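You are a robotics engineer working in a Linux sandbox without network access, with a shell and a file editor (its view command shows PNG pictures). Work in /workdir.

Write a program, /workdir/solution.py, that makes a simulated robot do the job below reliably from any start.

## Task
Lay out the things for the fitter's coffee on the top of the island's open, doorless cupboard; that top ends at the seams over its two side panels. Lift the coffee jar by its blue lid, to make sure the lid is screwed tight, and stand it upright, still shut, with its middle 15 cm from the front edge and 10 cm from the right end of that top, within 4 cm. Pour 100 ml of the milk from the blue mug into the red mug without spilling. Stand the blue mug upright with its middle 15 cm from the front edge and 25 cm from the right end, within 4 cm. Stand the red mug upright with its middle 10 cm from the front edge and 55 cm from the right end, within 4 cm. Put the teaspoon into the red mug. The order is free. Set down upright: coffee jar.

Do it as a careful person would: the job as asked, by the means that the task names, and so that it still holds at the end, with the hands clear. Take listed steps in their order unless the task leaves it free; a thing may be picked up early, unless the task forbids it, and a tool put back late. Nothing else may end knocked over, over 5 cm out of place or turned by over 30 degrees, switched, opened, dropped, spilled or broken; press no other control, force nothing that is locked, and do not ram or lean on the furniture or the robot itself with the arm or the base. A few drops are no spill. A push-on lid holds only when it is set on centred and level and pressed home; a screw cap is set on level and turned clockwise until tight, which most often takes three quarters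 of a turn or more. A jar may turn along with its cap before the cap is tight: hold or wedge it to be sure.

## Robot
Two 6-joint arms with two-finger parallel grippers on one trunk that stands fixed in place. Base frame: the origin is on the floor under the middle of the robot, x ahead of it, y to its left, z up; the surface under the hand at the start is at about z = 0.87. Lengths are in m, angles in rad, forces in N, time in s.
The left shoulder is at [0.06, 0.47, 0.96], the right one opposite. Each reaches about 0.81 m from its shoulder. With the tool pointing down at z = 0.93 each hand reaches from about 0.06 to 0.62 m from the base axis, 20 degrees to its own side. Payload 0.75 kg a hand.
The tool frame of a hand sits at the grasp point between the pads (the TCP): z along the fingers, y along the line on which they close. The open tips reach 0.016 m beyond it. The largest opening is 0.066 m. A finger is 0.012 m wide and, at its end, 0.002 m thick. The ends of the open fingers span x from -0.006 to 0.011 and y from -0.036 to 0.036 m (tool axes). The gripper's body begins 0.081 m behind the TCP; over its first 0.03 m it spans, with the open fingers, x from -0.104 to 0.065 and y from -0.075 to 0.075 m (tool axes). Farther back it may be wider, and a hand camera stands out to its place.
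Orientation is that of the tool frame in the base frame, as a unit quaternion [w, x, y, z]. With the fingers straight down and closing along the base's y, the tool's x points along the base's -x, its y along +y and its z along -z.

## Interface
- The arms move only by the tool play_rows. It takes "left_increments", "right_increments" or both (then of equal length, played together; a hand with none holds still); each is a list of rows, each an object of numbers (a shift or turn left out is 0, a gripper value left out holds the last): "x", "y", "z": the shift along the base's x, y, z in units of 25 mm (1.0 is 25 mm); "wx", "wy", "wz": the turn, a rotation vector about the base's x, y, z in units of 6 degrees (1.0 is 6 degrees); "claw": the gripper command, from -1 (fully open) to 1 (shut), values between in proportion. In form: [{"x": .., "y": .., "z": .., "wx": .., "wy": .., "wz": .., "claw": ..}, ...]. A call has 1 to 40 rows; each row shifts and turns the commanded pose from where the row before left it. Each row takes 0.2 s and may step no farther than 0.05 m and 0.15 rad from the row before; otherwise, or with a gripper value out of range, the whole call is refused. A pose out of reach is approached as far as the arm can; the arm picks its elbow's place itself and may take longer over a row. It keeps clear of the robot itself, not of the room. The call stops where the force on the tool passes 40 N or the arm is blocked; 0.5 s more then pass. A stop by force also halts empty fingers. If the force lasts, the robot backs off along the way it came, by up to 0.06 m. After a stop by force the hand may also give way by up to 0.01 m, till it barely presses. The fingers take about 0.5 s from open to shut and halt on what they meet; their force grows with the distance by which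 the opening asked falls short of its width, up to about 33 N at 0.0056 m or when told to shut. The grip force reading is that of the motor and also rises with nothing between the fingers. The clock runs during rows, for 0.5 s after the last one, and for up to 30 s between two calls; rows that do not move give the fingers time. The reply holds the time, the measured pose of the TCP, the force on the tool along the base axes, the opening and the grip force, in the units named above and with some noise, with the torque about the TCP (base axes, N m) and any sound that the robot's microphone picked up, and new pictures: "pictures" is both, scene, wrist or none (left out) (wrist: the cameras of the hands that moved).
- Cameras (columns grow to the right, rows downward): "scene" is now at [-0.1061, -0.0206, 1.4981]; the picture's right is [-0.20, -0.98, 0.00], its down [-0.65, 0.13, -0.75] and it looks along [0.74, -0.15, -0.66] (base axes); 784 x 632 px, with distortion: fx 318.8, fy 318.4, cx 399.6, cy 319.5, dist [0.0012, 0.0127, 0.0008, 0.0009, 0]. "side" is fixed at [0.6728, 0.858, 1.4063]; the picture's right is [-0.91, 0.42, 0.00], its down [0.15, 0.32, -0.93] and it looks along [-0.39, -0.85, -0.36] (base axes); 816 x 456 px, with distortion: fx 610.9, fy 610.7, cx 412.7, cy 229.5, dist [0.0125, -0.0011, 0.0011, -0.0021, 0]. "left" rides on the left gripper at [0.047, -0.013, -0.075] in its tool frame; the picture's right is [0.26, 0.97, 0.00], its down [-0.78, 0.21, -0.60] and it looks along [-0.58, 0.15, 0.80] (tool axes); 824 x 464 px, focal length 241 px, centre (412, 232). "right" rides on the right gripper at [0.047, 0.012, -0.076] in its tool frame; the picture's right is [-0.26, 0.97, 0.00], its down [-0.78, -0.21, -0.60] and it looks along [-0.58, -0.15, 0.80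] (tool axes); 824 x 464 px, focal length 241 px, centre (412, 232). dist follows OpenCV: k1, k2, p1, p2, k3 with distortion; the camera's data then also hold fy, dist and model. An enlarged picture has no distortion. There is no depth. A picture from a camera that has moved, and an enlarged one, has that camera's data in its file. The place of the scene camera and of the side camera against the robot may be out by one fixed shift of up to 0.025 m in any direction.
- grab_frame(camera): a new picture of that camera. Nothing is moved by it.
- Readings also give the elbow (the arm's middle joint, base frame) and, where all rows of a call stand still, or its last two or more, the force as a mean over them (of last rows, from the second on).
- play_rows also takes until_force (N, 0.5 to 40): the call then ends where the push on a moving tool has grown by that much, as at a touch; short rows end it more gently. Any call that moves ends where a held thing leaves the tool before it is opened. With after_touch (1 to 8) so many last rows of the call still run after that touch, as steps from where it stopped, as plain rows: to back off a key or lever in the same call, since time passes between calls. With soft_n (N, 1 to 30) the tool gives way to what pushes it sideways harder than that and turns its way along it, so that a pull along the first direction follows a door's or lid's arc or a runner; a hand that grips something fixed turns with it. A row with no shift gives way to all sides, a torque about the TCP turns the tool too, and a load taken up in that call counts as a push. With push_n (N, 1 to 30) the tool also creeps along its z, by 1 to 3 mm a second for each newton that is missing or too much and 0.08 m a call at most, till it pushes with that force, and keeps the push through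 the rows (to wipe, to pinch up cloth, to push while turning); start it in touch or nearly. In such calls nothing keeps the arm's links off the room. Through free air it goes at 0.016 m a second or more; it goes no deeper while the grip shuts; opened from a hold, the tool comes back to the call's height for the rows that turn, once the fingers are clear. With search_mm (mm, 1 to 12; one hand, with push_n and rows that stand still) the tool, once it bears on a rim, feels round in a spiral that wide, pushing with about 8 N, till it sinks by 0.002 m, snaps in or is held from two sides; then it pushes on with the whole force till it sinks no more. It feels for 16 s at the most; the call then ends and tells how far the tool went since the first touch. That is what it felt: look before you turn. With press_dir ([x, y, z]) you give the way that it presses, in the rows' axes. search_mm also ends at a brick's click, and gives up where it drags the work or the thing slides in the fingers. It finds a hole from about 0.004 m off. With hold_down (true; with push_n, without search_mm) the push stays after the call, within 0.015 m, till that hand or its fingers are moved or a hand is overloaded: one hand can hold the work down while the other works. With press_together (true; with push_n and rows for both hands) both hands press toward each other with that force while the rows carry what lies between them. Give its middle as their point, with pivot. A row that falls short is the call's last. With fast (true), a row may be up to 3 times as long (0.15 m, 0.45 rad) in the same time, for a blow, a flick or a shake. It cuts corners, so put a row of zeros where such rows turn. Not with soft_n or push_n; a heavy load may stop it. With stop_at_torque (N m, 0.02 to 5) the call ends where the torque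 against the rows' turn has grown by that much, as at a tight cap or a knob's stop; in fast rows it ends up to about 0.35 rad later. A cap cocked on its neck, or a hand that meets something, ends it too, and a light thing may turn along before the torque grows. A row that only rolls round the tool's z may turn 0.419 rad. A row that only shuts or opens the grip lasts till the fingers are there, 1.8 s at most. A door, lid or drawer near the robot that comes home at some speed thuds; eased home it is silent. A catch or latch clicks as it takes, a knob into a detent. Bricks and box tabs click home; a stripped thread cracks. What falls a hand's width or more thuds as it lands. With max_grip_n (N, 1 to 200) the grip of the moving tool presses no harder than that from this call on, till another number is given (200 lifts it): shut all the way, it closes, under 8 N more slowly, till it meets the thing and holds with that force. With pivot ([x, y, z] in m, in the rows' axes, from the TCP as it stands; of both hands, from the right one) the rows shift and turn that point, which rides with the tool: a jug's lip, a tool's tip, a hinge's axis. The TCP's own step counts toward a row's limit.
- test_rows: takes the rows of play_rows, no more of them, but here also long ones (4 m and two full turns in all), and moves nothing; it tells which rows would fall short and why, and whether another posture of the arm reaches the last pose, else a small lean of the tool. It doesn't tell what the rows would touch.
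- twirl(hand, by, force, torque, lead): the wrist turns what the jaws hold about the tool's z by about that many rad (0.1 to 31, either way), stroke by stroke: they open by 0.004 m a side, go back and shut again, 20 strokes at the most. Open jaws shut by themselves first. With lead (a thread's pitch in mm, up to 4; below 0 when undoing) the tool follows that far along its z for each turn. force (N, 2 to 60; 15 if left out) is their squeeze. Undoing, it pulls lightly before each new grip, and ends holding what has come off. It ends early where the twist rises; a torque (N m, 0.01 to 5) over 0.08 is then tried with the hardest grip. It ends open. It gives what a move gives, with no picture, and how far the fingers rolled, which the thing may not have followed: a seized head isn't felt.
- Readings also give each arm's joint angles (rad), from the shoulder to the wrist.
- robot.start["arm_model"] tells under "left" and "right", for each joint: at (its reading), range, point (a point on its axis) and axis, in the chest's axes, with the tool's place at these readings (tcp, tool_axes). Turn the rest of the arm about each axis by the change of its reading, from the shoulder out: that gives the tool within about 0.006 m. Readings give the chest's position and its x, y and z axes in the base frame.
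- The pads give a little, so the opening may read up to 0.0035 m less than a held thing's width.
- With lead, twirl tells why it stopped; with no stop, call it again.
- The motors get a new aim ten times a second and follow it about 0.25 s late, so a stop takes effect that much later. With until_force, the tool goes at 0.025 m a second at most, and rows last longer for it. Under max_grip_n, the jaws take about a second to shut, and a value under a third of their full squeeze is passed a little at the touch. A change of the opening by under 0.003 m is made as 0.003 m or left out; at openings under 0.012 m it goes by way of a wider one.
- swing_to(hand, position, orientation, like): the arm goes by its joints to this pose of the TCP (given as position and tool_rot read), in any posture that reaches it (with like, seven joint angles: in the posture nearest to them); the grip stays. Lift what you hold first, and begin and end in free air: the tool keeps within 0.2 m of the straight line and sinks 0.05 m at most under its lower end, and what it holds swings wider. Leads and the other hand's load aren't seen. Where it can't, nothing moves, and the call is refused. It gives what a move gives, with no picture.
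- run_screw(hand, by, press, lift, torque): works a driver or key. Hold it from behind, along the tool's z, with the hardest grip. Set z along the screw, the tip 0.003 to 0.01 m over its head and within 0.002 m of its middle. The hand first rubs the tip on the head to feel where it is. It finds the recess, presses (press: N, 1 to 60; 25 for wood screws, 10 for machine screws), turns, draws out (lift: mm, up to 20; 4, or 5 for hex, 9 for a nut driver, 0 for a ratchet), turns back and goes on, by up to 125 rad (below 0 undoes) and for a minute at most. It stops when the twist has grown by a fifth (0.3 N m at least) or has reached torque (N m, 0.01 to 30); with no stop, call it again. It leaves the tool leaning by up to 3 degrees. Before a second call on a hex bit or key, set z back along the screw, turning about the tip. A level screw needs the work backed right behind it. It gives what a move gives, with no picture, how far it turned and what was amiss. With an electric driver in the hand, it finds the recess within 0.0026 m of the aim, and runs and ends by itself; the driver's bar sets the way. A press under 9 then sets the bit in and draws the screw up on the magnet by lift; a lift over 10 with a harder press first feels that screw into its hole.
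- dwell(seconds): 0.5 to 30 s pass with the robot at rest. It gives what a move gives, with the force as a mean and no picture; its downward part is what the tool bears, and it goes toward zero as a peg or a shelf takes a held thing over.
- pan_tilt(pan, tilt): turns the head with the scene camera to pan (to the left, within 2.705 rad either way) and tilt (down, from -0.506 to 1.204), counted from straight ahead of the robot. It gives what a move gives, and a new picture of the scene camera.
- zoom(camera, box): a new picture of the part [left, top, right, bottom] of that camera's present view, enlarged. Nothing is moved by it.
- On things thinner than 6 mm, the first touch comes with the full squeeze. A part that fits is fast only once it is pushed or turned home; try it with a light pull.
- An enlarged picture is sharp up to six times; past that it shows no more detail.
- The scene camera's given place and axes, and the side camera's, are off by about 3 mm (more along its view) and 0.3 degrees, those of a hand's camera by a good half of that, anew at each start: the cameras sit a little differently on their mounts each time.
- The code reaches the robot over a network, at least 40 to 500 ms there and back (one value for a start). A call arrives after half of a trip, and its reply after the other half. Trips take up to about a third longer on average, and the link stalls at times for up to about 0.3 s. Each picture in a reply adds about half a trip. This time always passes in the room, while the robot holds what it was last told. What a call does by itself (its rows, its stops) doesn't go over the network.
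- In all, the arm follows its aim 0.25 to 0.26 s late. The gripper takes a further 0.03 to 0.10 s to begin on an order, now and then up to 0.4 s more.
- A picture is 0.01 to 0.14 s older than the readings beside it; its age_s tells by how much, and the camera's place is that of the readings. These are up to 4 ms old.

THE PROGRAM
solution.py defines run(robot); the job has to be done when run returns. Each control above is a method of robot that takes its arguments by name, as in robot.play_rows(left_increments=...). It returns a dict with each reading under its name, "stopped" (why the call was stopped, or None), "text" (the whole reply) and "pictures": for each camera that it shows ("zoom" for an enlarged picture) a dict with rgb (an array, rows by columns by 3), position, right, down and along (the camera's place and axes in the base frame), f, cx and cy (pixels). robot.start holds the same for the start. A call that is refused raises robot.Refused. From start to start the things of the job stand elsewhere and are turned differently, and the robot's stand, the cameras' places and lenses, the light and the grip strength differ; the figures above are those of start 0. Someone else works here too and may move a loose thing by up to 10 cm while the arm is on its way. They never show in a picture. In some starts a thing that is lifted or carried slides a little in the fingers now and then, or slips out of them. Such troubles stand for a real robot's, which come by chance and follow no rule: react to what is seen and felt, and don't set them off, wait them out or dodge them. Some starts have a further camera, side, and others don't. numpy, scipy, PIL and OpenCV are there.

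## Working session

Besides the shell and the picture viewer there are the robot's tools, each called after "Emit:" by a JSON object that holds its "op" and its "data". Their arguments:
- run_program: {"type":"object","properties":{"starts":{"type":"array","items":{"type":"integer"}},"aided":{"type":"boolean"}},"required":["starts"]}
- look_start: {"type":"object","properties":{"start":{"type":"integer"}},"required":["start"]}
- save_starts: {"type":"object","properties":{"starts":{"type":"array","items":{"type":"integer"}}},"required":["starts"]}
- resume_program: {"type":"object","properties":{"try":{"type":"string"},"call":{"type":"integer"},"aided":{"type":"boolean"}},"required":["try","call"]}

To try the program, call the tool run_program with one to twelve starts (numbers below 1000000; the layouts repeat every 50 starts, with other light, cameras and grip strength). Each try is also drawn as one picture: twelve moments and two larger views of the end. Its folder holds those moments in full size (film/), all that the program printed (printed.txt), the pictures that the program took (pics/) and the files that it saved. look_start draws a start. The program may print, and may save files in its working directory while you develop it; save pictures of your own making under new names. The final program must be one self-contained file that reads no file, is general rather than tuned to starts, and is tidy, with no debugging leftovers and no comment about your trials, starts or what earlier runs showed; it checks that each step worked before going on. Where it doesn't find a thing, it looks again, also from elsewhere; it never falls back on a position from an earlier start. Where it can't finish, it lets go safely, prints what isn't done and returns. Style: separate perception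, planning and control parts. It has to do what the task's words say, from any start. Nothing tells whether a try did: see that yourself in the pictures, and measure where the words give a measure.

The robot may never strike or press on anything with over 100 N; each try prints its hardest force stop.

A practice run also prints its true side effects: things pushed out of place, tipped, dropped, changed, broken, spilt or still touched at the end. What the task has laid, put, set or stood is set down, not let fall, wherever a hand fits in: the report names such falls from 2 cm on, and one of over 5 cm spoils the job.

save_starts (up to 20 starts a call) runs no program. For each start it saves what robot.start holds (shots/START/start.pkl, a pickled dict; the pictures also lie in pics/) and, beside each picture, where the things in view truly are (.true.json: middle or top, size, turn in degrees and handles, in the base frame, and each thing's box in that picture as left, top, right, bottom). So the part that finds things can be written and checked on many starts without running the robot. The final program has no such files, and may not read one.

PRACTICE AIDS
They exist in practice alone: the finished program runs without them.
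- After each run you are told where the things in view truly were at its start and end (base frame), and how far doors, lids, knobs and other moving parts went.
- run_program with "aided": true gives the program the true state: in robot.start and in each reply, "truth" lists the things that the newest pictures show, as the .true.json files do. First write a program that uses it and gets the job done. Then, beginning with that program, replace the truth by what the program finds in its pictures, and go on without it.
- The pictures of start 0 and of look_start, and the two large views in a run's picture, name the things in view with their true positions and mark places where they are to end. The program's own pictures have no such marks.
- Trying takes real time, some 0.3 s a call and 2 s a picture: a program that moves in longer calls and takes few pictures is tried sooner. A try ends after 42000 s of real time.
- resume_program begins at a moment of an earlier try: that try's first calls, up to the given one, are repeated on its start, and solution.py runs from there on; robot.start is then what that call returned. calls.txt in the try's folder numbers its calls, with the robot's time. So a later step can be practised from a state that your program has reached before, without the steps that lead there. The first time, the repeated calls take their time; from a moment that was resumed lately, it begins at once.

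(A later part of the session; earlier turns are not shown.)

View /tmp/a.png

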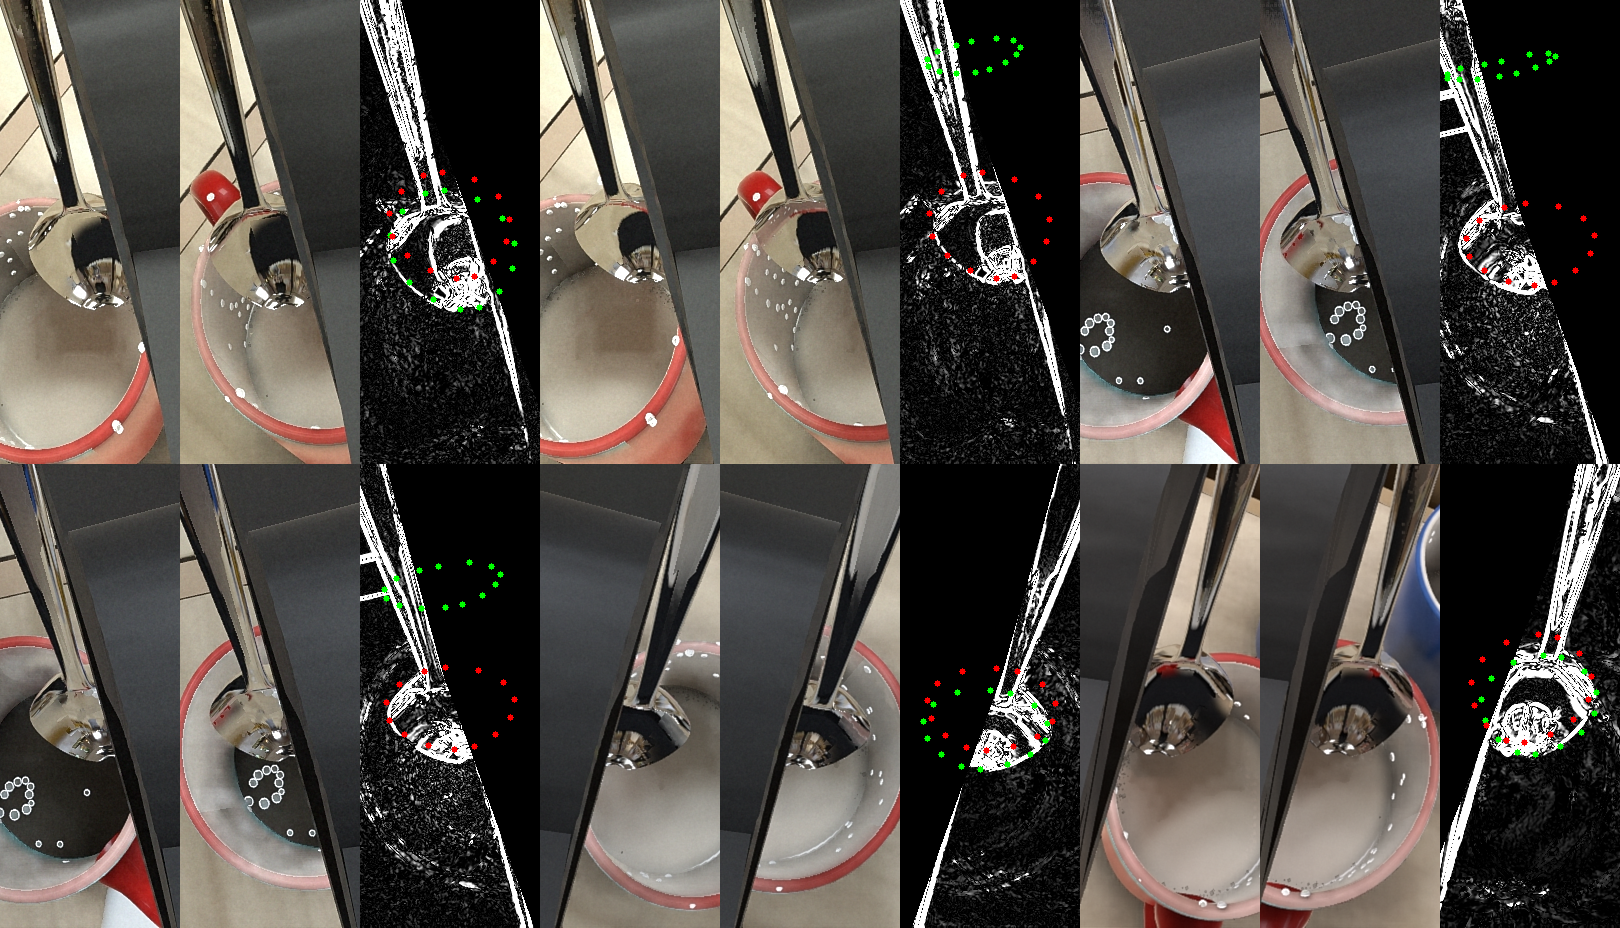

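```bash
cd /workdir; wc -l dev/src/*.py; cat dev/src/a_head.py
```

```text
   227 dev/src/a_head.py
   519 dev/src/b_see.py
   582 dev/src/c_plan.py
   167 dev/src/d_arm.py
   531 dev/src/e_job.py
   118 dev/src/z_debug.py
     1 dev/src/z_rec.py
    10 dev/src/z_spill.py
    18 dev/src/z_spill2.py
  2173 total
"""Lay out the fitter's coffee: jar, two mugs, 100 ml of milk and a teaspoon.

The program looks at the top, plans the next open step, carries it out and looks again,
until a last look shows everything in its place.

Lengths are in m, angles in rad, volumes in ml. A pose is a 4 x 4 matrix in the base frame.
A thing's pose has its origin in the middle of its foot, z up its axis and x toward a mug's
handle or the spoon's bowl.
"""
import functools
import itertools
from dataclasses import dataclass, field, replace

import cv2
import numpy as np
from scipy import ndimage, optimize, spatial
from scipy.spatial.transform import Rotation

# ======================================================================================
# Geometry
# ======================================================================================

X, Y, Z = np.eye(3)
deg = np.radians


def unit(v):
    v = np.asarray(v, float)
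    return v / np.linalg.norm(v, axis=-1, keepdims=True)


def norm(v):
    return np.linalg.norm(v, axis=-1)


def wrap(angle):
    return (angle + np.pi) % (2 * np.pi) - np.pi


def xyz(x, y, z):
    return np.stack(np.broadcast_arrays(x, y, z), -1).astype(float)


def spin(vector):
    """Rotation matrices of rotation vectors."""
    vector = np.asarray(vector, float)
    return Rotation.from_rotvec(vector.reshape(-1, 3)).as_matrix().reshape(vector.shape + (3,))


def about(axis, angle):
    return spin(np.multiply.outer(angle, axis))


def pose(position=(0, 0, 0), axes=np.eye(3)):
    position, axes = np.asarray(position, float), np.asarray(axes, float)
    matrix = np.zeros(np.broadcast_shapes(position.shape[:-1], axes.shape[:-2]) + (4, 4))
    matrix[..., :3, :3], matrix[..., :3, 3], matrix[..., 3, 3] = axes, position, 1
    return matrix


def place(p):
    return p[..., :3, 3]


def axes_of(p):
    return p[..., :3, :3]


def heading(p):
    return np.arctan2(p[..., 1, 0], p[..., 0, 0])


def tilt_of(p):
    return np.arccos(np.clip(p[..., 2, 2], -1, 1))


def shifted(p, by):
    return pose(place(p) + by, axes_of(p))


def turned(p, rotation, centre):
    return pose(centre + (rotation @ (place(p) - centre)[..., None])[..., 0], rotation @ axes_of(p))


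def carried(p, points):
    """Points given in the frame of p, in the frame that p is given in."""
    return np.asarray(points, float) @ np.swapaxes(axes_of(p), -1, -2) + (
        place(p) if p.ndim == 2 else place(p)[..., None, :])


def turn_between(a, b):
    return Rotation.from_matrix(axes_of(b) @ np.swapaxes(axes_of(a), -1, -2)).as_rotvec()


def swing(a, b):
    """The shortest rotation that takes direction a to direction b."""
    normal = np.cross(a, b)
    return spin(normal / (norm(normal) + 1e-12) * np.arctan2(norm(normal), np.dot(a, b)))


def line(a, b, step=0.02, turn=0.1):
    """Evenly spaced poses from a (left out) to b."""
    shift, rotation = place(b) - place(a), turn_between(a, b)
    count = max(1, int(np.ceil(max(norm(shift) / step, norm(rotation) / turn))))
    share = np.arange(1, count + 1)[:, None] / count
    return pose(place(a) + share * shift, spin(share * rotation) @ axes_of(a))


def circle(radius, height, angles=np.linspace(0, 2 * np.pi, 96, endpoint=False)):
    return xyz(radius * np.cos(angles), radius * np.sin(angles), height)


def grid(xs, ys, z=0.0):
    return xyz(np.asarray(xs)[:, None], np.asarray(ys)[None, :], z)


# ======================================================================================
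# The job and its things
# ======================================================================================

TABLE = 0.87
TOP_DEPTH, TOP_WIDTH, PANEL = 0.28, 0.65, 0.018
JAR, BLUE, RED, SPOON = "coffee jar", "blue mug", "red mug", "teaspoon"
STANDING = "teaspoon in the red mug"  # its pose is that of the mug, with x toward the spoon's handle
MUGS = (BLUE, RED)
GOALS = {JAR: (0.15, 0.10), BLUE: (0.15, 0.25), RED: (0.10, 0.55)}  # from front edge, right end
MILK = 100.0

MUG_HEIGHT, MUG_RADIUS, MUG_WALL = 0.0955, 0.0398, 0.0038
MUG_FLOOR = 0.006
LID_FOOT, LID_TOP = 0.140, 0.166
HANDLE = np.array([[0.048, 0, 0.078], [0.057, 0, 0.078], [0.066, 0, 0.071], [0.071, 0, 0.058],
                   [0.067, 0, 0.043], [0.058, 0, 0.033], [0.048, 0, 0.028]])
# Along the spoon: distance from its middle, half width, height.
SPOON_LINES = np.array([[-0.070, 0.0020, 0.003], [-0.066, 0.0044, 0.003], [-0.045, 0.0044, 0.007],
                        [-0.015, 0.0031, 0.012], [0.005, 0.0021, 0.012], [0.021, 0.0021, 0.009],
                        [0.027, 0.0085, 0.008], [0.035, 0.0130, 0.008], [0.045, 0.0145, 0.008],
                        [0.055, 0.0128, 0.008], [0.064, 0.0085, 0.008], [0.070, 0.0025, 0.008]])
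SPOON_PINCH = np.array([-0.05, 0, 0.006])  # where the fingers take it


def rounded(radius, height, size, start, end):
    return [(radius + size * np.cos(a), height + size * np.sin(a))
            for a in deg(np.linspace(start, end, 4))]


@dataclass(frozen=True)
class Kind:
    """What is known of a thing before it is seen."""
    mass: float
    posts: list             # upright cylinders that contain it: x, radius, height
    colour: str = None      # of the round part by which it is found
    profile: list = None    # of that part: radius, height
    lip: tuple = None       # the ring where the colour ends at a mug's mouth


MUG_PROFILE = (rounded(0.0326, 0.0052, 0.0052, -90, 0)
               + rounded(MUG_RADIUS - 0.002, MUG_HEIGHT - 0.002, 0.002, 0, 90))
MUG_POSTS = [(0, 0.040, MUG_HEIGHT), (0.048, 0.012, 0.086), (0.066, 0.012, 0.084)]
KINDS = {
    JAR: Kind(0.45, [(0, 0.040, 0.135), (0, 0.033, LID_TOP)], "blue",
              [(0.0327, LID_FOOT)] + rounded(0.0297, LID_TOP - 0.0024, 0.0024, 0, 90)),
    BLUE: Kind(0.42, MUG_POSTS, "blue", MUG_PROFILE, (0.0382, 0.0951)),
    RED: Kind(0.32, MUG_POSTS, "red", MUG_PROFILE, (0.0362, 0.0945)),
    SPOON: Kind(0.03, [(x, 0.007, 0.012) for x in (-0.063, -0.042, -0.021, 0, 0.02)]
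                + [(0.037, 0.015, 0.012), (0.055, 0.015, 0.012)]),
    STANDING: Kind(0.03, [(0.032, 0.015, 0.125), (0.048, 0.015, 0.138)]),
}


def middle_of(name):
    """A thing's middle in its own frame; a mug's is drawn a little toward its handle."""
    return 0.0095 * X * (name in MUGS)


def bore(height):
    """A mug's inner radius at that height."""
    return MUG_RADIUS - MUG_WALL - 0.021 * (MUG_HEIGHT - height)


def mug_holds(level, tilt=0.0):
    """The milk in a tilted mug whose surface meets the low side of the wall at that height."""
    heights = np.linspace(MUG_FLOOR, level, 200)
    radius = bore(heights)
    dry = np.clip((bore(level) - (level - heights) / max(np.tan(tilt), 1e-6)) / radius, -1, 1)
    areas = radius ** 2 * (np.arccos(dry) - dry * np.sqrt(1 - dry ** 2))
    return 1e6 * areas.mean() * max(level - MUG_FLOOR, 0)


def brim_tilt(volume):
    """The tilt at which that much milk just reaches the lip."""
    tilts = deg(np.arange(90, 0, -1.0))
    return np.interp(volume, [mug_holds(MUG_HEIGHT, t) for t in tilts], tilts)


@dataclass
class World:
    """The top (origin at its front right corner, x to the back, y to the left) and the things."""
    top: np.ndarray
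    things: dict = field(default_factory=dict)

    def goal(self, name):
        return carried(self.top, GOALS[name] + (0,))

    def miss(self, name):
        return norm((carried(self.things[name], middle_of(name)) - self.goal(name))[:2])

    def on_top(self, points):
        return carried(np.linalg.inv(self.top), points)

    def without(self, *names):
        names += (STANDING,) * (RED in names)
        return World(self.top, {n: p for n, p in self.things.items() if n not in names})


class Trouble(Exception):
    """A step did not work out; it may be tried again after a new look."""


class Slip(Trouble):
    """The held thing slid in the fingers or out of them."""


class Halt(Trouble):
    """The robot ended a move early."""
```

```bash
cd /workdir; cat dev/src/b_see.py
```

```text
# ======================================================================================
# Perception
# ======================================================================================

# Corners of the open finger on the side of +y, in the tool frame: four at each of four sections.
FINGER = np.array([[x, 0.0331 + y, z] for z, xs, ys in (
    (0.016, (-0.0017, 0.0082), (0.0, 0.0021)),
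    (-0.020, (-0.0146, 0.0150), (0.0035, 0.0190)),
    (-0.045, (-0.024, 0.023), (0.008, 0.040)),
    (-0.065, (-0.030, 0.018), (0.012, 0.050))) for x in xs for y in ys])


class View:
    """A picture with its camera."""

    def __init__(self, picture):
        self.rgb = np.asarray(picture["rgb"], np.float32)
        self.size = np.array(self.rgb.shape[1::-1])
        u, _, vt = np.linalg.svd(np.c_[picture["right"], picture["down"], picture["along"]])
        self.camera = pose(picture["position"], u @ vt)
        self.focal = np.array([picture["f"], picture.get("fy", picture["f"])])
        self.centre = np.array([picture["cx"], picture["cy"]]) - 0.5
        self.distortion = picture.get("dist")
        self.hidden = np.zeros(self.rgb.shape[:2], np.float32)
        self.tints = {}

    def project(self, points):
        local = (points - place(self.camera)) @ axes_of(self.camera)
        flat = local[..., :2] / np.maximum(local[..., 2:], np.maximum(norm(local[..., None, :2]) / 7, 1e-3))
        if self.distortion is not None:
            k1, k2, p1, p2, k3 = self.distortion
            x, y = flat[..., 0], flat[..., 1]
            r = np.minimum(x * x + y * y, 4)
            gain = 1 + k1 * r + k2 * r ** 2 + k3 * r ** 3
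            flat = np.stack([x * gain + 2 * p1 * x * y + p2 * (r + 2 * x * x),
                             y * gain + p1 * (r + 2 * y * y) + 2 * p2 * x * y], -1)
        return flat * self.focal + self.centre

    def scale(self, point):
        """Pixels to the metre at that point."""
        return self.focal[0] / max(0.02, (point - place(self.camera)) @ self.camera[:3, 2])

    def box(self, points):
        """The part of the picture that holds these points, as zoom takes it."""
        pixels = self.project(np.reshape(points, (-1, 3)))
        low = np.clip(pixels.min(0), 0, self.size - 40)
        return [int(v) for v in np.r_[low, np.clip(pixels.max(0), low + 40, self.size)]]

    @staticmethod
    def sample(image, pixels, outside=0.0):
        rows = pixels.astype(np.float32).reshape(-1, pixels.shape[-2], 2)
        values = cv2.remap(image, rows, None, cv2.INTER_LINEAR, borderValue=(outside,) * 3)
        return values.reshape(pixels.shape[:-1] + image.shape[2:])

    def shows(self, pixels):
        inside = np.all((pixels > 3) & (pixels < self.size - 4), -1)
        return inside & (self.sample(self.hidden, pixels) < 0.5)

    def silhouette(self, points, margin=0):
        """The mask of a convex shape, given by points that lie close enough to follow it out of the picture."""
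        mask = np.zeros(self.hidden.shape, np.float32)
        points = np.reshape(points, (-1, 3))
        points = points[unit(points - place(self.camera)) @ self.camera[:3, 2] > 0.15]
        if len(points):
            hull = cv2.convexHull(np.round(self.project(points)).astype(np.int32))
            cv2.fillConvexPoly(mask, hull, 1)
            cv2.polylines(mask, [hull], True, 1, max(1, 2 * int(np.ceil(margin))))
        return mask

    def hide(self, points, margin=0):
        self.hidden = np.maximum(self.hidden, self.silhouette(points, margin))

    def tint(self, colour):
        if colour not in self.tints:
            r, g, b = np.moveaxis(cv2.GaussianBlur(self.rgb, (0, 0), 0.8), 2, 0)
            self.tints[colour] = (b - r if colour == "blue" else r - 2 * g + 0.6 * b) / (r + g + b + 40)
        return self.tints[colour]

    def painted(self, colour):
        """1 where the picture has that colour, 0 where not."""
        return np.clip((self.tint(colour) - (0.06 if colour == "blue" else 0.10)) / 0.08, 0, 1)


def find_mount(view, mount):
    """Where a hand's camera truly sits in the tool frame, from the outline of the open fingers."""
    grey, position = view.rgb.mean(2), place(mount).copy()

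    def pixels_from(camera, points):
        view.camera = pose(camera, axes_of(mount))
        return view.project(points)

    for reach in (14, 10, 6, 4, 3, 3):
        points, normals = [], []
        for corners in (FINGER[:8], FINGER[:8] * [1, -1, 1]):
            pixels = pixels_from(position, corners)
            hull = cv2.convexHull(pixels.astype(np.float32), returnPoints=False)[:, 0]
            for i, j in np.sort(np.c_[hull, np.roll(hull, -1)]):
                side = pixels[j] - pixels[i]
                if i < 4 and norm(side) > 9:
                    normal = unit([side[1], -side[0]])
                    shares = np.linspace(0.2, 0.8, 10) if j < 4 else np.linspace(0.06, 0.5, 10)
                    points += list(corners[i] + shares[:, None] * (corners[j] - corners[i]))
                    normals += [normal * np.sign(normal @ (pixels[i] - pixels.mean(0)))] * 10
        points, normals = np.array(points), np.array(normals)
        pixels, steps = pixels_from(position, points), np.arange(-reach - 2, reach + 2.1, 0.5)
        profile = view.sample(grey, pixels[:, None] + steps[:, None] * normals[:, None])
        rise = ndimage.gaussian_filter1d(profile, 1.5, axis=1, order=1) * (abs(steps) <= reach)
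        offsets = peak_centre(rise, steps, steps[np.argmax(rise / (profile + 10), 1)], 2.1)
        slopes = np.stack([((pixels_from(position + 1e-5 * e, points) - pixels) * normals).sum(1) / 1e-5
                           for e in np.eye(3)], 1)
        position = position + robust_step(slopes, offsets, np.clip(rise.max(1) / 8, 0, 1), 0.15 * reach,
                                          place(mount) - position, np.full(3, 0.003))
    return pose(position, axes_of(mount))


def peak_centre(strength, steps, near, width):
    strength = strength * (abs(steps - near[:, None]) <= width)
    strength = np.maximum(strength - 0.5 * strength.max(1, keepdims=True), 0)
    return (strength * steps).sum(1) / (strength.sum(1) + 1e-9)


def robust_step(slopes, offsets, weights, tolerance, prior, prior_sd):
    """Least squares that disregards offsets much farther off than the tolerance."""
    step = np.zeros(slopes.shape[1])
    for k in range(8):
        w = weights / (1 + ((offsets - slopes @ step) / (tolerance * (1 + 3 * 0.5 ** k))) ** 2) ** 2
        step = np.linalg.solve(slopes.T @ (w[:, None] * slopes) + np.diag(prior_sd ** -2.0),
                               slopes.T @ (w * offsets) + prior * prior_sd ** -2.0)
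    return step


# ---- The top -------------------------------------------------------------------------

def find_top(view):
    """The top's pose from its front edge and the brown edges of its side panels, or None."""
    step = 0.002
    xs, ys = np.arange(0.10, 0.56, step), np.arange(-0.62, 0.46, step)
    width, panel = round(TOP_WIDTH / step), round(PANEL / step)

    def front_edge(yaw):
        """The board's face is a band a little darker than the top, with the dark opening below it."""
        frame = pose(TABLE * Z, about(Z, yaw))
        flat = view.sample(view.rgb, view.project(carried(frame, grid(xs, ys))))
        rise = ndimage.gaussian_filter1d(np.log(flat.sum(2) + 30), 0.8, axis=0, order=1)
        rise = ndimage.uniform_filter1d(np.clip(rise, -0.3, 0.3), width, axis=1)
        edge = (rise[:-5] + 0.7 * rise[5:])[:-70].max(1)
        return edge.max(), np.argmax(edge) + 5, frame, flat

    plainness, front, frame, flat = max(map(front_edge, deg(np.arange(-6, 6.1, 0.5))), key=lambda e: e[0])
    band = flat[front + 4:front + 60]
    brown = np.median((band[..., 0] - band[..., 1]) / (band.sum(2) + 30), 0)
    strip = ndimage.uniform_filter1d(brown, panel)
    half, rights = panel // 2 + 1, np.arange(2 * panel, len(ys) - width - 2 * panel)
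    right = (np.minimum(strip[rights - half], strip[rights + half])
             - np.maximum(strip[rights - half - panel], strip[rights + half + panel]))
    left = strip[rights + width - half] - strip[rights + width - half - panel]
    score = np.minimum(right, 0.025) + 0.5 * np.clip(left, 0, 0.015)
    if plainness < 0.06 or score.max() < 0.01:
        return None
    return frame @ pose((xs[front], ys[rights[np.argmax(score)]], 0))


# ---- Mugs and lid --------------------------------------------------------------------

def skin(kind):
    return np.vstack([circle(*ring) for ring in kind.profile])


def around(name, p, margin):
    """Points that span a thing and some room round it."""
    return np.vstack([carried(p, circle(radius + margin, h)[::12] + x * X)
                      for x, radius, height in KINDS[name].posts for h in (-0.3 * margin, height + 0.3 * margin)])


def head_of(name):
    """The middle of a thing's upper face, in its own frame."""
    return Z * KINDS[name].profile[-1][1] if name != SPOON else Z * 0.008


def search_round(view, kind, feet):
    """The few feet, of those given, at which an upright thing of this kind best explains the colours."""
    (_, low), (_, high) = kind.profile[0], kind.profile[-1]
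    radius = max(r for r, _ in kind.profile)
    toward = place(view.camera) - feet
    facing = np.arctan2(toward[:, 1], toward[:, 0])[:, None]
    side = np.arccos(np.clip(radius / norm(toward[:, :2]), 0, 0.95))[:, None]
    paint = view.painted(kind.colour)

    def share(*rings):
        pixels = view.project(feet[:, None] + np.concatenate([circle(*r) for r in rings], 1))
        shown = view.shows(pixels)
        return (view.sample(paint, pixels) * shown).sum(1) / (shown.sum(1) + 3)

    wall, whole = facing + side * np.linspace(-0.8, 0.8, 7), facing + deg(np.arange(0, 360, 30))
    heights = low + (high - low) * np.array([0.15, 0.4, 0.65, 0.85])
    inside = [(radius - 0.002, h, wall) for h in heights]
    outside = [(radius + 0.008, h, facing + side * np.array([-1, 1])) for h in heights]
    outside += [(radius + 0.004, low - 0.005, wall), (radius + 0.008, high, np.pi + wall)]
    (outside if kind.lip else inside).append((radius - 0.011, high, whole))
    return best_few(feet, share(*inside) - share(*outside), 0.2, 0.03)


def search_near(view, kind, guess, within):
    """The few feet near a guess at which the thing's outline best meets the edges of its colour."""
    points, normals = outline(view, kind, guess)
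    scale = view.scale(carried(guess, kind.profile[-1][1] * Z))
    slope = np.gradient(cv2.GaussianBlur(view.tint(kind.colour), (0, 0), 1.0))[::-1]
    slack = cv2.getStructuringElement(cv2.MORPH_ELLIPSE, (2 * int(0.0018 * scale) + 1,) * 2)
    steps = np.arange(-within, within + 0.001, 0.003)
    shifts = np.vstack([grid(steps, steps, z).reshape(-1, 3) for z in np.arange(-0.015, 0.016, 0.005)])
    angles, score = np.round(np.arctan2(normals[:, 1], normals[:, 0]) / deg(20)) * deg(20), 0
    for angle in np.unique(angles):
        fall = -slope[0] * np.cos(angle) - slope[1] * np.sin(angle)
        aslant = abs(slope[1] * np.cos(angle) - slope[0] * np.sin(angle))
        edge = np.clip((fall - 2 * aslant - 0.003) / 0.006, 0, 1) * (1 - view.hidden)
        pixels = view.project(points[angles == angle] + shifts[:, None])
        score += view.sample(cv2.dilate(edge.astype(np.float32), slack), pixels).sum(1)
    return best_few(place(guess) + shifts, score / len(points), 0.1, 0.012)


def best_few(feet, score, least, apart):
    found = []
    while len(found) < 4 and score.max() > least:
        found.append(feet[np.argmax(score)])
        score[norm(feet - found[-1]) < apart] = 0
    return found


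def best_fit(view, kind, feet, tilt_sd, height_sd):
    """The best fitting pose of a thing that stands near one of these feet, and how well it fits."""
    best = (None, 0.0)
    for foot in feet:
        best = max(best, fit_round(view, kind, pose(foot), tilt_sd, height_sd), key=lambda fit: fit[1])
        if best[1] > 0.6:
            break
    return best


def spaced(view, loop, count):
    """Points evenly spread in the picture along a closed loop, with their outward normals there."""
    loop = np.vstack([loop, loop[:1]])
    pixels = view.project(loop)
    sides = np.diff(pixels, axis=0)
    lengths = norm(sides) + 1e-9
    reached = np.r_[0, np.cumsum(lengths)]
    wanted = (np.arange(count) + 0.5) / count * reached[-1]
    i = np.clip(np.searchsorted(reached, wanted) - 1, 0, len(lengths) - 1)
    points = loop[i] + ((wanted - reached[i]) / lengths[i])[:, None] * (loop[i + 1] - loop[i])
    normals = np.c_[sides[i, 1], -sides[i, 0]] / lengths[i, None]
    return points, normals * np.sign(np.sum(normals * (view.project(points) - pixels.mean(0))))


def outline(view, kind, p):
    """Points where the thing's colour ends, with normals that point out of the colour."""
    surface = carried(p, skin(kind))
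    hull = cv2.convexHull(view.project(surface).astype(np.float32), returnPoints=False)[:, 0]
    points, normals = spaced(view, surface[hull], 160)
    if kind.lip and (place(view.camera) - place(p)) @ p[:3, 2] > kind.lip[1] + 0.02:
        lip, outward = spaced(view, carried(p, circle(*kind.lip)), 80)
        points, normals = np.vstack([points, lip]), np.vstack([normals, -outward])
    return points, normals


def colour_edges(view, colour, pixels, normals, reach):
    """How far along each normal the colour ends, and how plainly."""
    steps = np.arange(-reach - 2, reach + 2.1, 0.5)
    rays = pixels[:, None] + steps[:, None] * normals[:, None]
    beside = 1.5 * np.c_[-normals[:, 1], normals[:, 0]][:, None]
    tint, rgb = (sum(view.sample(image, rays + k * beside) for k in (-1, 0, 1)) / 3
                 for image in (view.tint(colour), view.rgb))
    fall = -2 * ndimage.gaussian_filter1d(tint, 2, axis=1, order=1)
    best = np.argmax(fall * np.exp(-0.5 * (steps / (0.8 * reach)) ** 2) * (abs(steps) <= reach), 1)
    strength = fall[np.arange(len(best)), best]
    change = norm(ndimage.gaussian_filter1d(rgb, 1.5, axis=1, order=1))
    return peak_centre(change, steps, steps[best], 1.6), (strength > 0.008) * np.clip(strength / 0.025, 0, 1)


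def fit_round(view, kind, guess, tilt_sd=0.1, height_sd=0.03):
    """The pose that lays the outline on the picture's edges, and the share of it that fits."""
    p, middle = guess, Z * (kind.profile[0][1] + kind.profile[-1][1]) / 2
    for reach in (0.015, 0.012, 0.008, 0.006, 0.005, 0.003, 0.002, 0.002, 0.0012, 0.0012):
        centre = carried(p, middle)
        points, normals = outline(view, kind, p)
        pixels, scale = view.project(points), view.scale(centre)
        offsets, weights = colour_edges(view, kind.colour, pixels, normals, np.clip(reach * scale, 2.5, 90))
        shown = view.shows(pixels)
        motions = list(np.eye(3)) + [np.cross(p[:3, k], points - centre) for k in (0, 1)]
        slopes = np.stack([((view.project(points + 1e-5 * m) - pixels) * normals).sum(1) / 1e-5
                           for m in motions], 1)
        prior = np.r_[carried(guess, middle) - centre, np.cross(p[:3, 2], guess[:3, 2]) @ p[:3, :2]]
        tolerance = max(0.2 * reach * scale, 0.3)
        step = robust_step(slopes, offsets, weights * shown / (4 * tolerance) ** 2, tolerance, prior,
                           np.array([0.03, 0.03, height_sd, tilt_sd, tilt_sd]))
        p = shifted(turned(p, spin(p[:3, :2] @ step[3:]), centre), step[:3])
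    fits = shown & (weights > 0.2) & (abs(offsets - slopes @ step) < max(0.0006 * scale, 0.7))
    return p, fits.sum() / max(shown.sum(), 0.7 * len(shown))


def fit_held(view, kind, expected):
    """Like fit_round, for a thing that may have slid down in the fingers."""
    best = (expected, 0.0)
    for slide in (0, 0.01, 0.02, 0.03):
        best = max(best, fit_round(view, kind, shifted(expected, -slide * Z), 0.1, 0.02), key=lambda fit: fit[1])
        if best[1] > 0.6:
            break
    return best


def lookalike_at(view, name, p, world):
    """Whether another thing of the same colour fills the part of the picture where this one would be."""
    pixel = view.project(carried(p, [head_of(name)]))
    return any(view.sample(view.silhouette(carried(q, skin(KINDS[other]))), pixel)[0] > 0.5
               for other, q in world.without(name).things.items()
               if KINDS[name].colour and KINDS[other].colour == KINDS[name].colour)


def handle_votes(view, name, p):
    """For every 5 degrees of heading, how well a handle pointing that way suits the picture."""
    kind = KINDS[name]
    frames = p @ pose(axes=about(Z, deg(np.arange(0, 360, 5.0)) - heading(p)))
    loop = np.vstack([HANDLE, HANDLE + 0.004 * unit(HANDLE - (0.045, 0, 0.055))])
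    pixels = view.project(carried(frames, loop))
    body = view.silhouette(carried(p, skin(kind)), 0.001 * view.scale(place(p)))
    clear = view.sample(body, pixels) < 0.5
    votes = clear * (1.5 * view.sample(view.painted(kind.colour), pixels) - 0.5)
    # Against its own mug a handle shows only by its shading.
    light = cv2.GaussianBlur(np.log(view.rgb.sum(2) + 30), (0, 0), 1.0)
    on, left, right = (view.sample(light, view.project(carried(frames, loop + y * Y)))
                       for y in (0, 0.010, -0.010))
    in_front = ~clear & (frames[:, :3, 0] @ (place(view.camera) - place(p)) > 0)[:, None]
    votes += in_front * (0.6 * np.clip((on - np.maximum(left, right)) / 0.15, 0, 1) - 0.15)
    return (votes * view.shows(pixels)).sum(1)


def with_handle(p, votes):
    best = deg(5.0 * np.argmax(ndimage.gaussian_filter1d(votes, 1, mode="wrap")))
    return p @ pose(axes=about(Z, best - heading(p)))


def seen_through_mouth(view, p, points):
    """The pixels of points in or over a mug, and whether the picture shows them."""
    eye, pixels = carried(np.linalg.inv(p), place(view.camera)), view.project(carried(p, points))
    at_mouth = points + (eye - points) * (MUG_HEIGHT - points[..., 2:]) / (eye[2] - points[..., 2:])
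    clear = (norm(at_mouth[..., :2]) < bore(MUG_HEIGHT) - 0.0012) | (points[..., 2] > MUG_HEIGHT)
    return pixels, clear & view.shows(pixels)


def far_wall(view, p):
    """The inside of a mug's far wall, unrolled: the rows' heights, the light, and what is in view."""
    eye = carried(np.linalg.inv(p), place(view.camera))
    heights = np.arange(0.08, 0.003, -0.00025)[:, None]
    wall = circle(bore(heights), heights, np.arctan2(-eye[1], -eye[0]) + deg(np.arange(-70, 71.0)))
    pixels, shown = seen_through_mouth(view, p, wall)
    light = np.log(view.sample(view.rgb, pixels).mean(2) + 5)
    return heights[:, 0], ndimage.gaussian_filter1d(light, 2, axis=0), shown


def milk_level_from_afar(view, p):
    """The height at which the dark wall turns into the lighter milk, and how plain that is."""
    heights, light, shown = far_wall(view, p)
    shown = ndimage.minimum_filter1d(shown, 9, axis=0)
    rise = (np.clip(np.gradient(light, axis=0) / 0.02, -1, 1) * shown).sum(1) / (shown.sum(1) + 20)
    plainness = rise - 0.5 * ndimage.median_filter(rise, 41, mode="nearest")
    return heights[np.argmax(plainness)], plainness.max()


def milk_level_from_above(view, p):
    """The height of the milk by the dark band just over it, and how plain that is."""
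    (heights, light, shown), k = far_wall(view, p), 24
    shown = shown[:-2 * k] & shown[2 * k:]
    darker = np.clip(np.minimum(light[:-2 * k], light[2 * k:]) - light[k:-k], -0.2, 0.3) / 0.15
    plainness = (darker * shown).sum(1) / (shown.sum(1) + 20)
    return heights[k + np.argmax(plainness)] - 0.0015, plainness.max()


# ---- The spoon -----------------------------------------------------------------------

def spoon_part(first, last):
    """Points on a stretch of the spoon and just beside it, with weights that sum to 1 and to -1."""
    xs = np.arange(first, last, 0.002)
    half, height = (np.interp(xs, SPOON_LINES[:, 0], SPOON_LINES[:, k]) for k in (1, 2))
    end = SPOON_LINES[-1, 0] * np.sign(first)
    on = np.vstack([xyz(xs, k * np.maximum(half - 0.001, 0), height) for k in (-1, -0.5, 0, 0.5, 1)])
    beside = np.vstack([xyz(xs, k * (half + gap), height) for k in (-1, 1) for gap in (0.003, 0.006)]
                       + [xyz(k * end, np.linspace(-0.003, 0.003, 8), 0.005) for k in (1.04, 1.08)])
    return np.vstack([on, beside]), np.r_[np.full(len(on), 1 / len(on)), np.full(len(beside), -1 / len(beside))]


SPOON_PARTS = (spoon_part(-0.068, 0.023), spoon_part(0.026, 0.069))


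def together(matches):
    """A match that is good only if every part matches."""
    return np.prod(np.maximum(matches, 0), 0) ** (1 / len(matches))


def metal(view, scale, valid):
    """1 where the picture has the sharp lights and darks of polished steel, 0 on plain wood."""
    light, shrink = np.log(view.rgb.sum(2) + 30), min(1.0, 500 / scale)
    small, share = (cv2.resize(image, None, fx=shrink, fy=shrink, interpolation=cv2.INTER_AREA)
                    for image in (light, valid))
    share = (share > 0.99) + 1e-4
    nearby = np.divide(*(ndimage.gaussian_filter(image, 0.02 * scale * shrink) for image in (small * share, share)))
    wood = ndimage.median_filter(np.where(share > 1, small, nearby), max(5, int(0.05 * scale * shrink)))
    contrast = abs(cv2.GaussianBlur(light, (0, 0), 0.6) - cv2.resize(wood, tuple(view.size)))
    size = 2 * int(0.0015 * scale + 0.5) + 1
    contrast = cv2.morphologyEx(np.clip((contrast - 0.1) / 0.3, 0, 1), cv2.MORPH_CLOSE, np.ones((size, size)))
    return (contrast * valid + 0.15 * (1 - valid)).astype(np.float32)


def find_spoon(view, world, near=None, within=0.03):
    """The spoon lying on the top, anywhere or near a pose, and how well it fits."""
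    board = grid(np.linspace(0.003, TOP_DEPTH - 0.01, 30), np.linspace(-0.1, TOP_WIDTH - 0.004, 70))
    valid = view.silhouette(carried(world.top, board)) * (1 - view.hidden)
    for name, p in world.without(SPOON).things.items():
        for x, radius, height in KINDS[name].posts:
            post = np.vstack([circle(radius + 0.002, h) for h in np.linspace(0, height, 6)]) + x * X
            valid *= 1 - view.silhouette(carried(p, post))
    image = metal(view, view.scale(place(near) if near is not None else carried(world.top, (0.1, 0.3, 0))), valid)

    def search_round_about(p, reach):
        parts = [part for part in SPOON_PARTS if view.sample(valid, view.project(carried(p, part[0]))).mean() > 0.6]
        return match_spoon(view, image, parts or SPOON_PARTS, p, np.arange(-20, 21, 4.0), (-reach, reach), (-reach, reach))

    p, fit = search_round_about(near, within) if near is not None else match_spoon(
        view, image, SPOON_PARTS, world.top, np.arange(0, 360, 4.0), (-0.02, TOP_DEPTH - 0.035), (-0.05, TOP_WIDTH + 0.05))
    # Shadows blur the shape; the bowl is the end with more steel on it.
    either_way = p @ pose(axes=about(Z, np.array([0, np.pi])))
    bowls = view.project(carried(either_way, SPOON_PARTS[1][0][SPOON_PARTS[1][1] > 0]))
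    if view.sample(valid, bowls).mean(1).min() > 0.8 and np.diff(view.sample(image, bowls).mean(1))[0] > 0.12:
        return search_round_about(either_way[1], 0.012)
    return p, fit


def match_spoon(view, image, parts, frame, yaws, x_range, y_range):
    """The best pose among these turns (in degrees) and shifts of a frame, and how well it fits."""
    step, reach = 0.002, 42
    xs, ys = (np.arange(low - reach * step, high + reach * step, step) for low, high in (x_range, y_range))
    flat = view.sample(image, view.project(carried(frame, grid(xs, ys, 0.008))))

    def part_match(yaw, points, weights):
        cells = np.round((points @ about(Z, yaw).T)[:, :2] / step).astype(int) + reach
        template = np.zeros((2 * reach + 1,) * 2, np.float32)
        np.add.at(template, tuple(cells.T), weights)
        return cv2.matchTemplate(flat, template, cv2.TM_CCORR)

    best = (-1.0, None)
    for yaw in deg(yaws):
        match = together([part_match(yaw, *part) for part in parts])
        i, j = np.unravel_index(np.argmax(match), match.shape)
        if match[i, j] > best[0]:
            best = (match[i, j], frame @ pose((xs[i + reach], ys[j + reach], 0), about(Z, yaw)))
    return refine_spoon(view, image, parts, best[1])


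def refine_spoon(view, image, parts, start):
    image = cv2.GaussianBlur(image, (0, 0), max(0.5, 0.0008 * view.scale(place(start))))

    def posed(v):
        return start @ pose((v[0], v[1], 0), about(Z, v[2] / 0.07))

    def misfit(v):
        return -together([view.sample(image, view.project(carried(posed(v), points))) @ weights
                          for points, weights in parts])

    result = optimize.minimize(misfit, np.zeros(3), method="Nelder-Mead", options=dict(
        initial_simplex=np.vstack([np.zeros(3), 0.002 * np.eye(3)]), xatol=1e-4, fatol=1e-4))
    return posed(result.x), -result.fun


def swung_spoons(p):
    """The poses that a spoon may have come to by swinging and sliding in the pinch."""
    pinch = carried(p, SPOON_PINCH)
    return np.array([shifted(turned(p, about(p[:3, 2], sideways) @ about(p[:3, 1], down), pinch), out * p[:3, 0])
                     for down in deg(np.arange(-16, 35, 1.5)) for sideways in deg([-2, 0, 2]) for out in (0, 0.008)])


def find_held_spoon(before, view, poses):
    """The pose that best suits the edges which stayed put when the hand moved, and how well it does."""
    slopes = [np.stack(np.gradient(cv2.GaussianBlur(np.log(v.rgb.sum(2) + 60), (0, 0), 0.9)), -1) for v in (before, view)]
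    alike = (unit(slopes[0] + 1e-9) * unit(slopes[1] + 1e-9)).sum(-1) ** 4
    steady = np.clip((np.minimum(*map(norm, slopes)) * alike - 0.012) / 0.012, 0, 1) * (1 - view.hidden)
    scale = view.scale(place(poses[0]))
    size = 2 * int(0.0015 * scale) + 1
    steady = cv2.morphologyEx(cv2.GaussianBlur(steady.astype(np.float32), (0, 0), 1.0), cv2.MORPH_CLOSE, np.ones((size, size)))
    rim = view.project(carried(poses, np.vstack([SPOON_LINES[6:], SPOON_LINES[6:] * (1, -1, 1)])))
    outward, tip = rim - rim.mean(1, keepdims=True), rim[:, [4, 5, 10, 11]]
    onward = unit(tip.mean(1, keepdims=True) - view.project(carried(poses, [SPOON_PINCH])))

    def share(pixels):
        pixels = np.concatenate(pixels, 1)
        shown = view.shows(pixels)
        return (view.sample(steady, pixels) * shown).sum(1) / (shown.sum(1) + 2)

    beside = share([rim + k * scale * unit(outward) for k in (0.002, 0.0035, 0.005)])
    beyond = share([tip + k * scale * onward for k in (0.003, 0.005, 0.007, 0.009, 0.011)])
    fits = share([rim - k * outward for k in (0.1, 0.3, 0.5, 0.7)]) - 0.6 * beside - beyond
    return poses[np.argmax(fits)], fits.max()


def standing_spoon_votes(view, p):
    """For every 5 degrees of heading, how plainly a straight handle leans that way on the red mug's rim."""
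    outward = circle(1, 0, deg(np.arange(0, 360, 2.5)) - heading(p))[:, None]
    slopes = deg([58, 62, 66, 71])[:, None]
    up = (np.cos(slopes) * outward + np.sin(slopes) * Z)[:, :, None]
    points = (0.032 * outward[:, None] + MUG_HEIGHT * Z + np.linspace(-0.046, 0.034, 40)[:, None] * up).reshape(-1, 40, 3)
    pixels, shown = seen_through_mouth(view, p, points)
    scale = view.scale(carried(p, MUG_HEIGHT * Z))
    shown &= spatial.cKDTree(view.project(outline(view, KINDS[RED], p)[0])).query(pixels)[0] > 0.006 * scale
    across = unit(pixels[:, -1] - pixels[:, 0])[:, ::-1] * (scale, -scale)
    strips = pixels[:, :, None] + np.arange(-0.006, 0.0061, 0.0006)[:, None] * across[:, None, None]
    light = view.sample(cv2.GaussianBlur(np.log(view.rgb.sum(2) + 30), (0, 0), 1.0), strips)
    # In each of eight stretches the handle has two edges that run along it, one of either sign.
    rise = np.median(np.diff(light, axis=2).reshape(len(points), 8, 5, -1), 2)
    edges = np.clip(np.minimum(rise.max(2), -rise.min(2)) / 0.05 - 0.5, 0, 1)
    shown = shown.reshape(-1, 8, 5).all(2)
    return ((edges * shown).sum(1) / np.maximum(shown.sum(1), 5)).reshape(72, -1).max(1)
```

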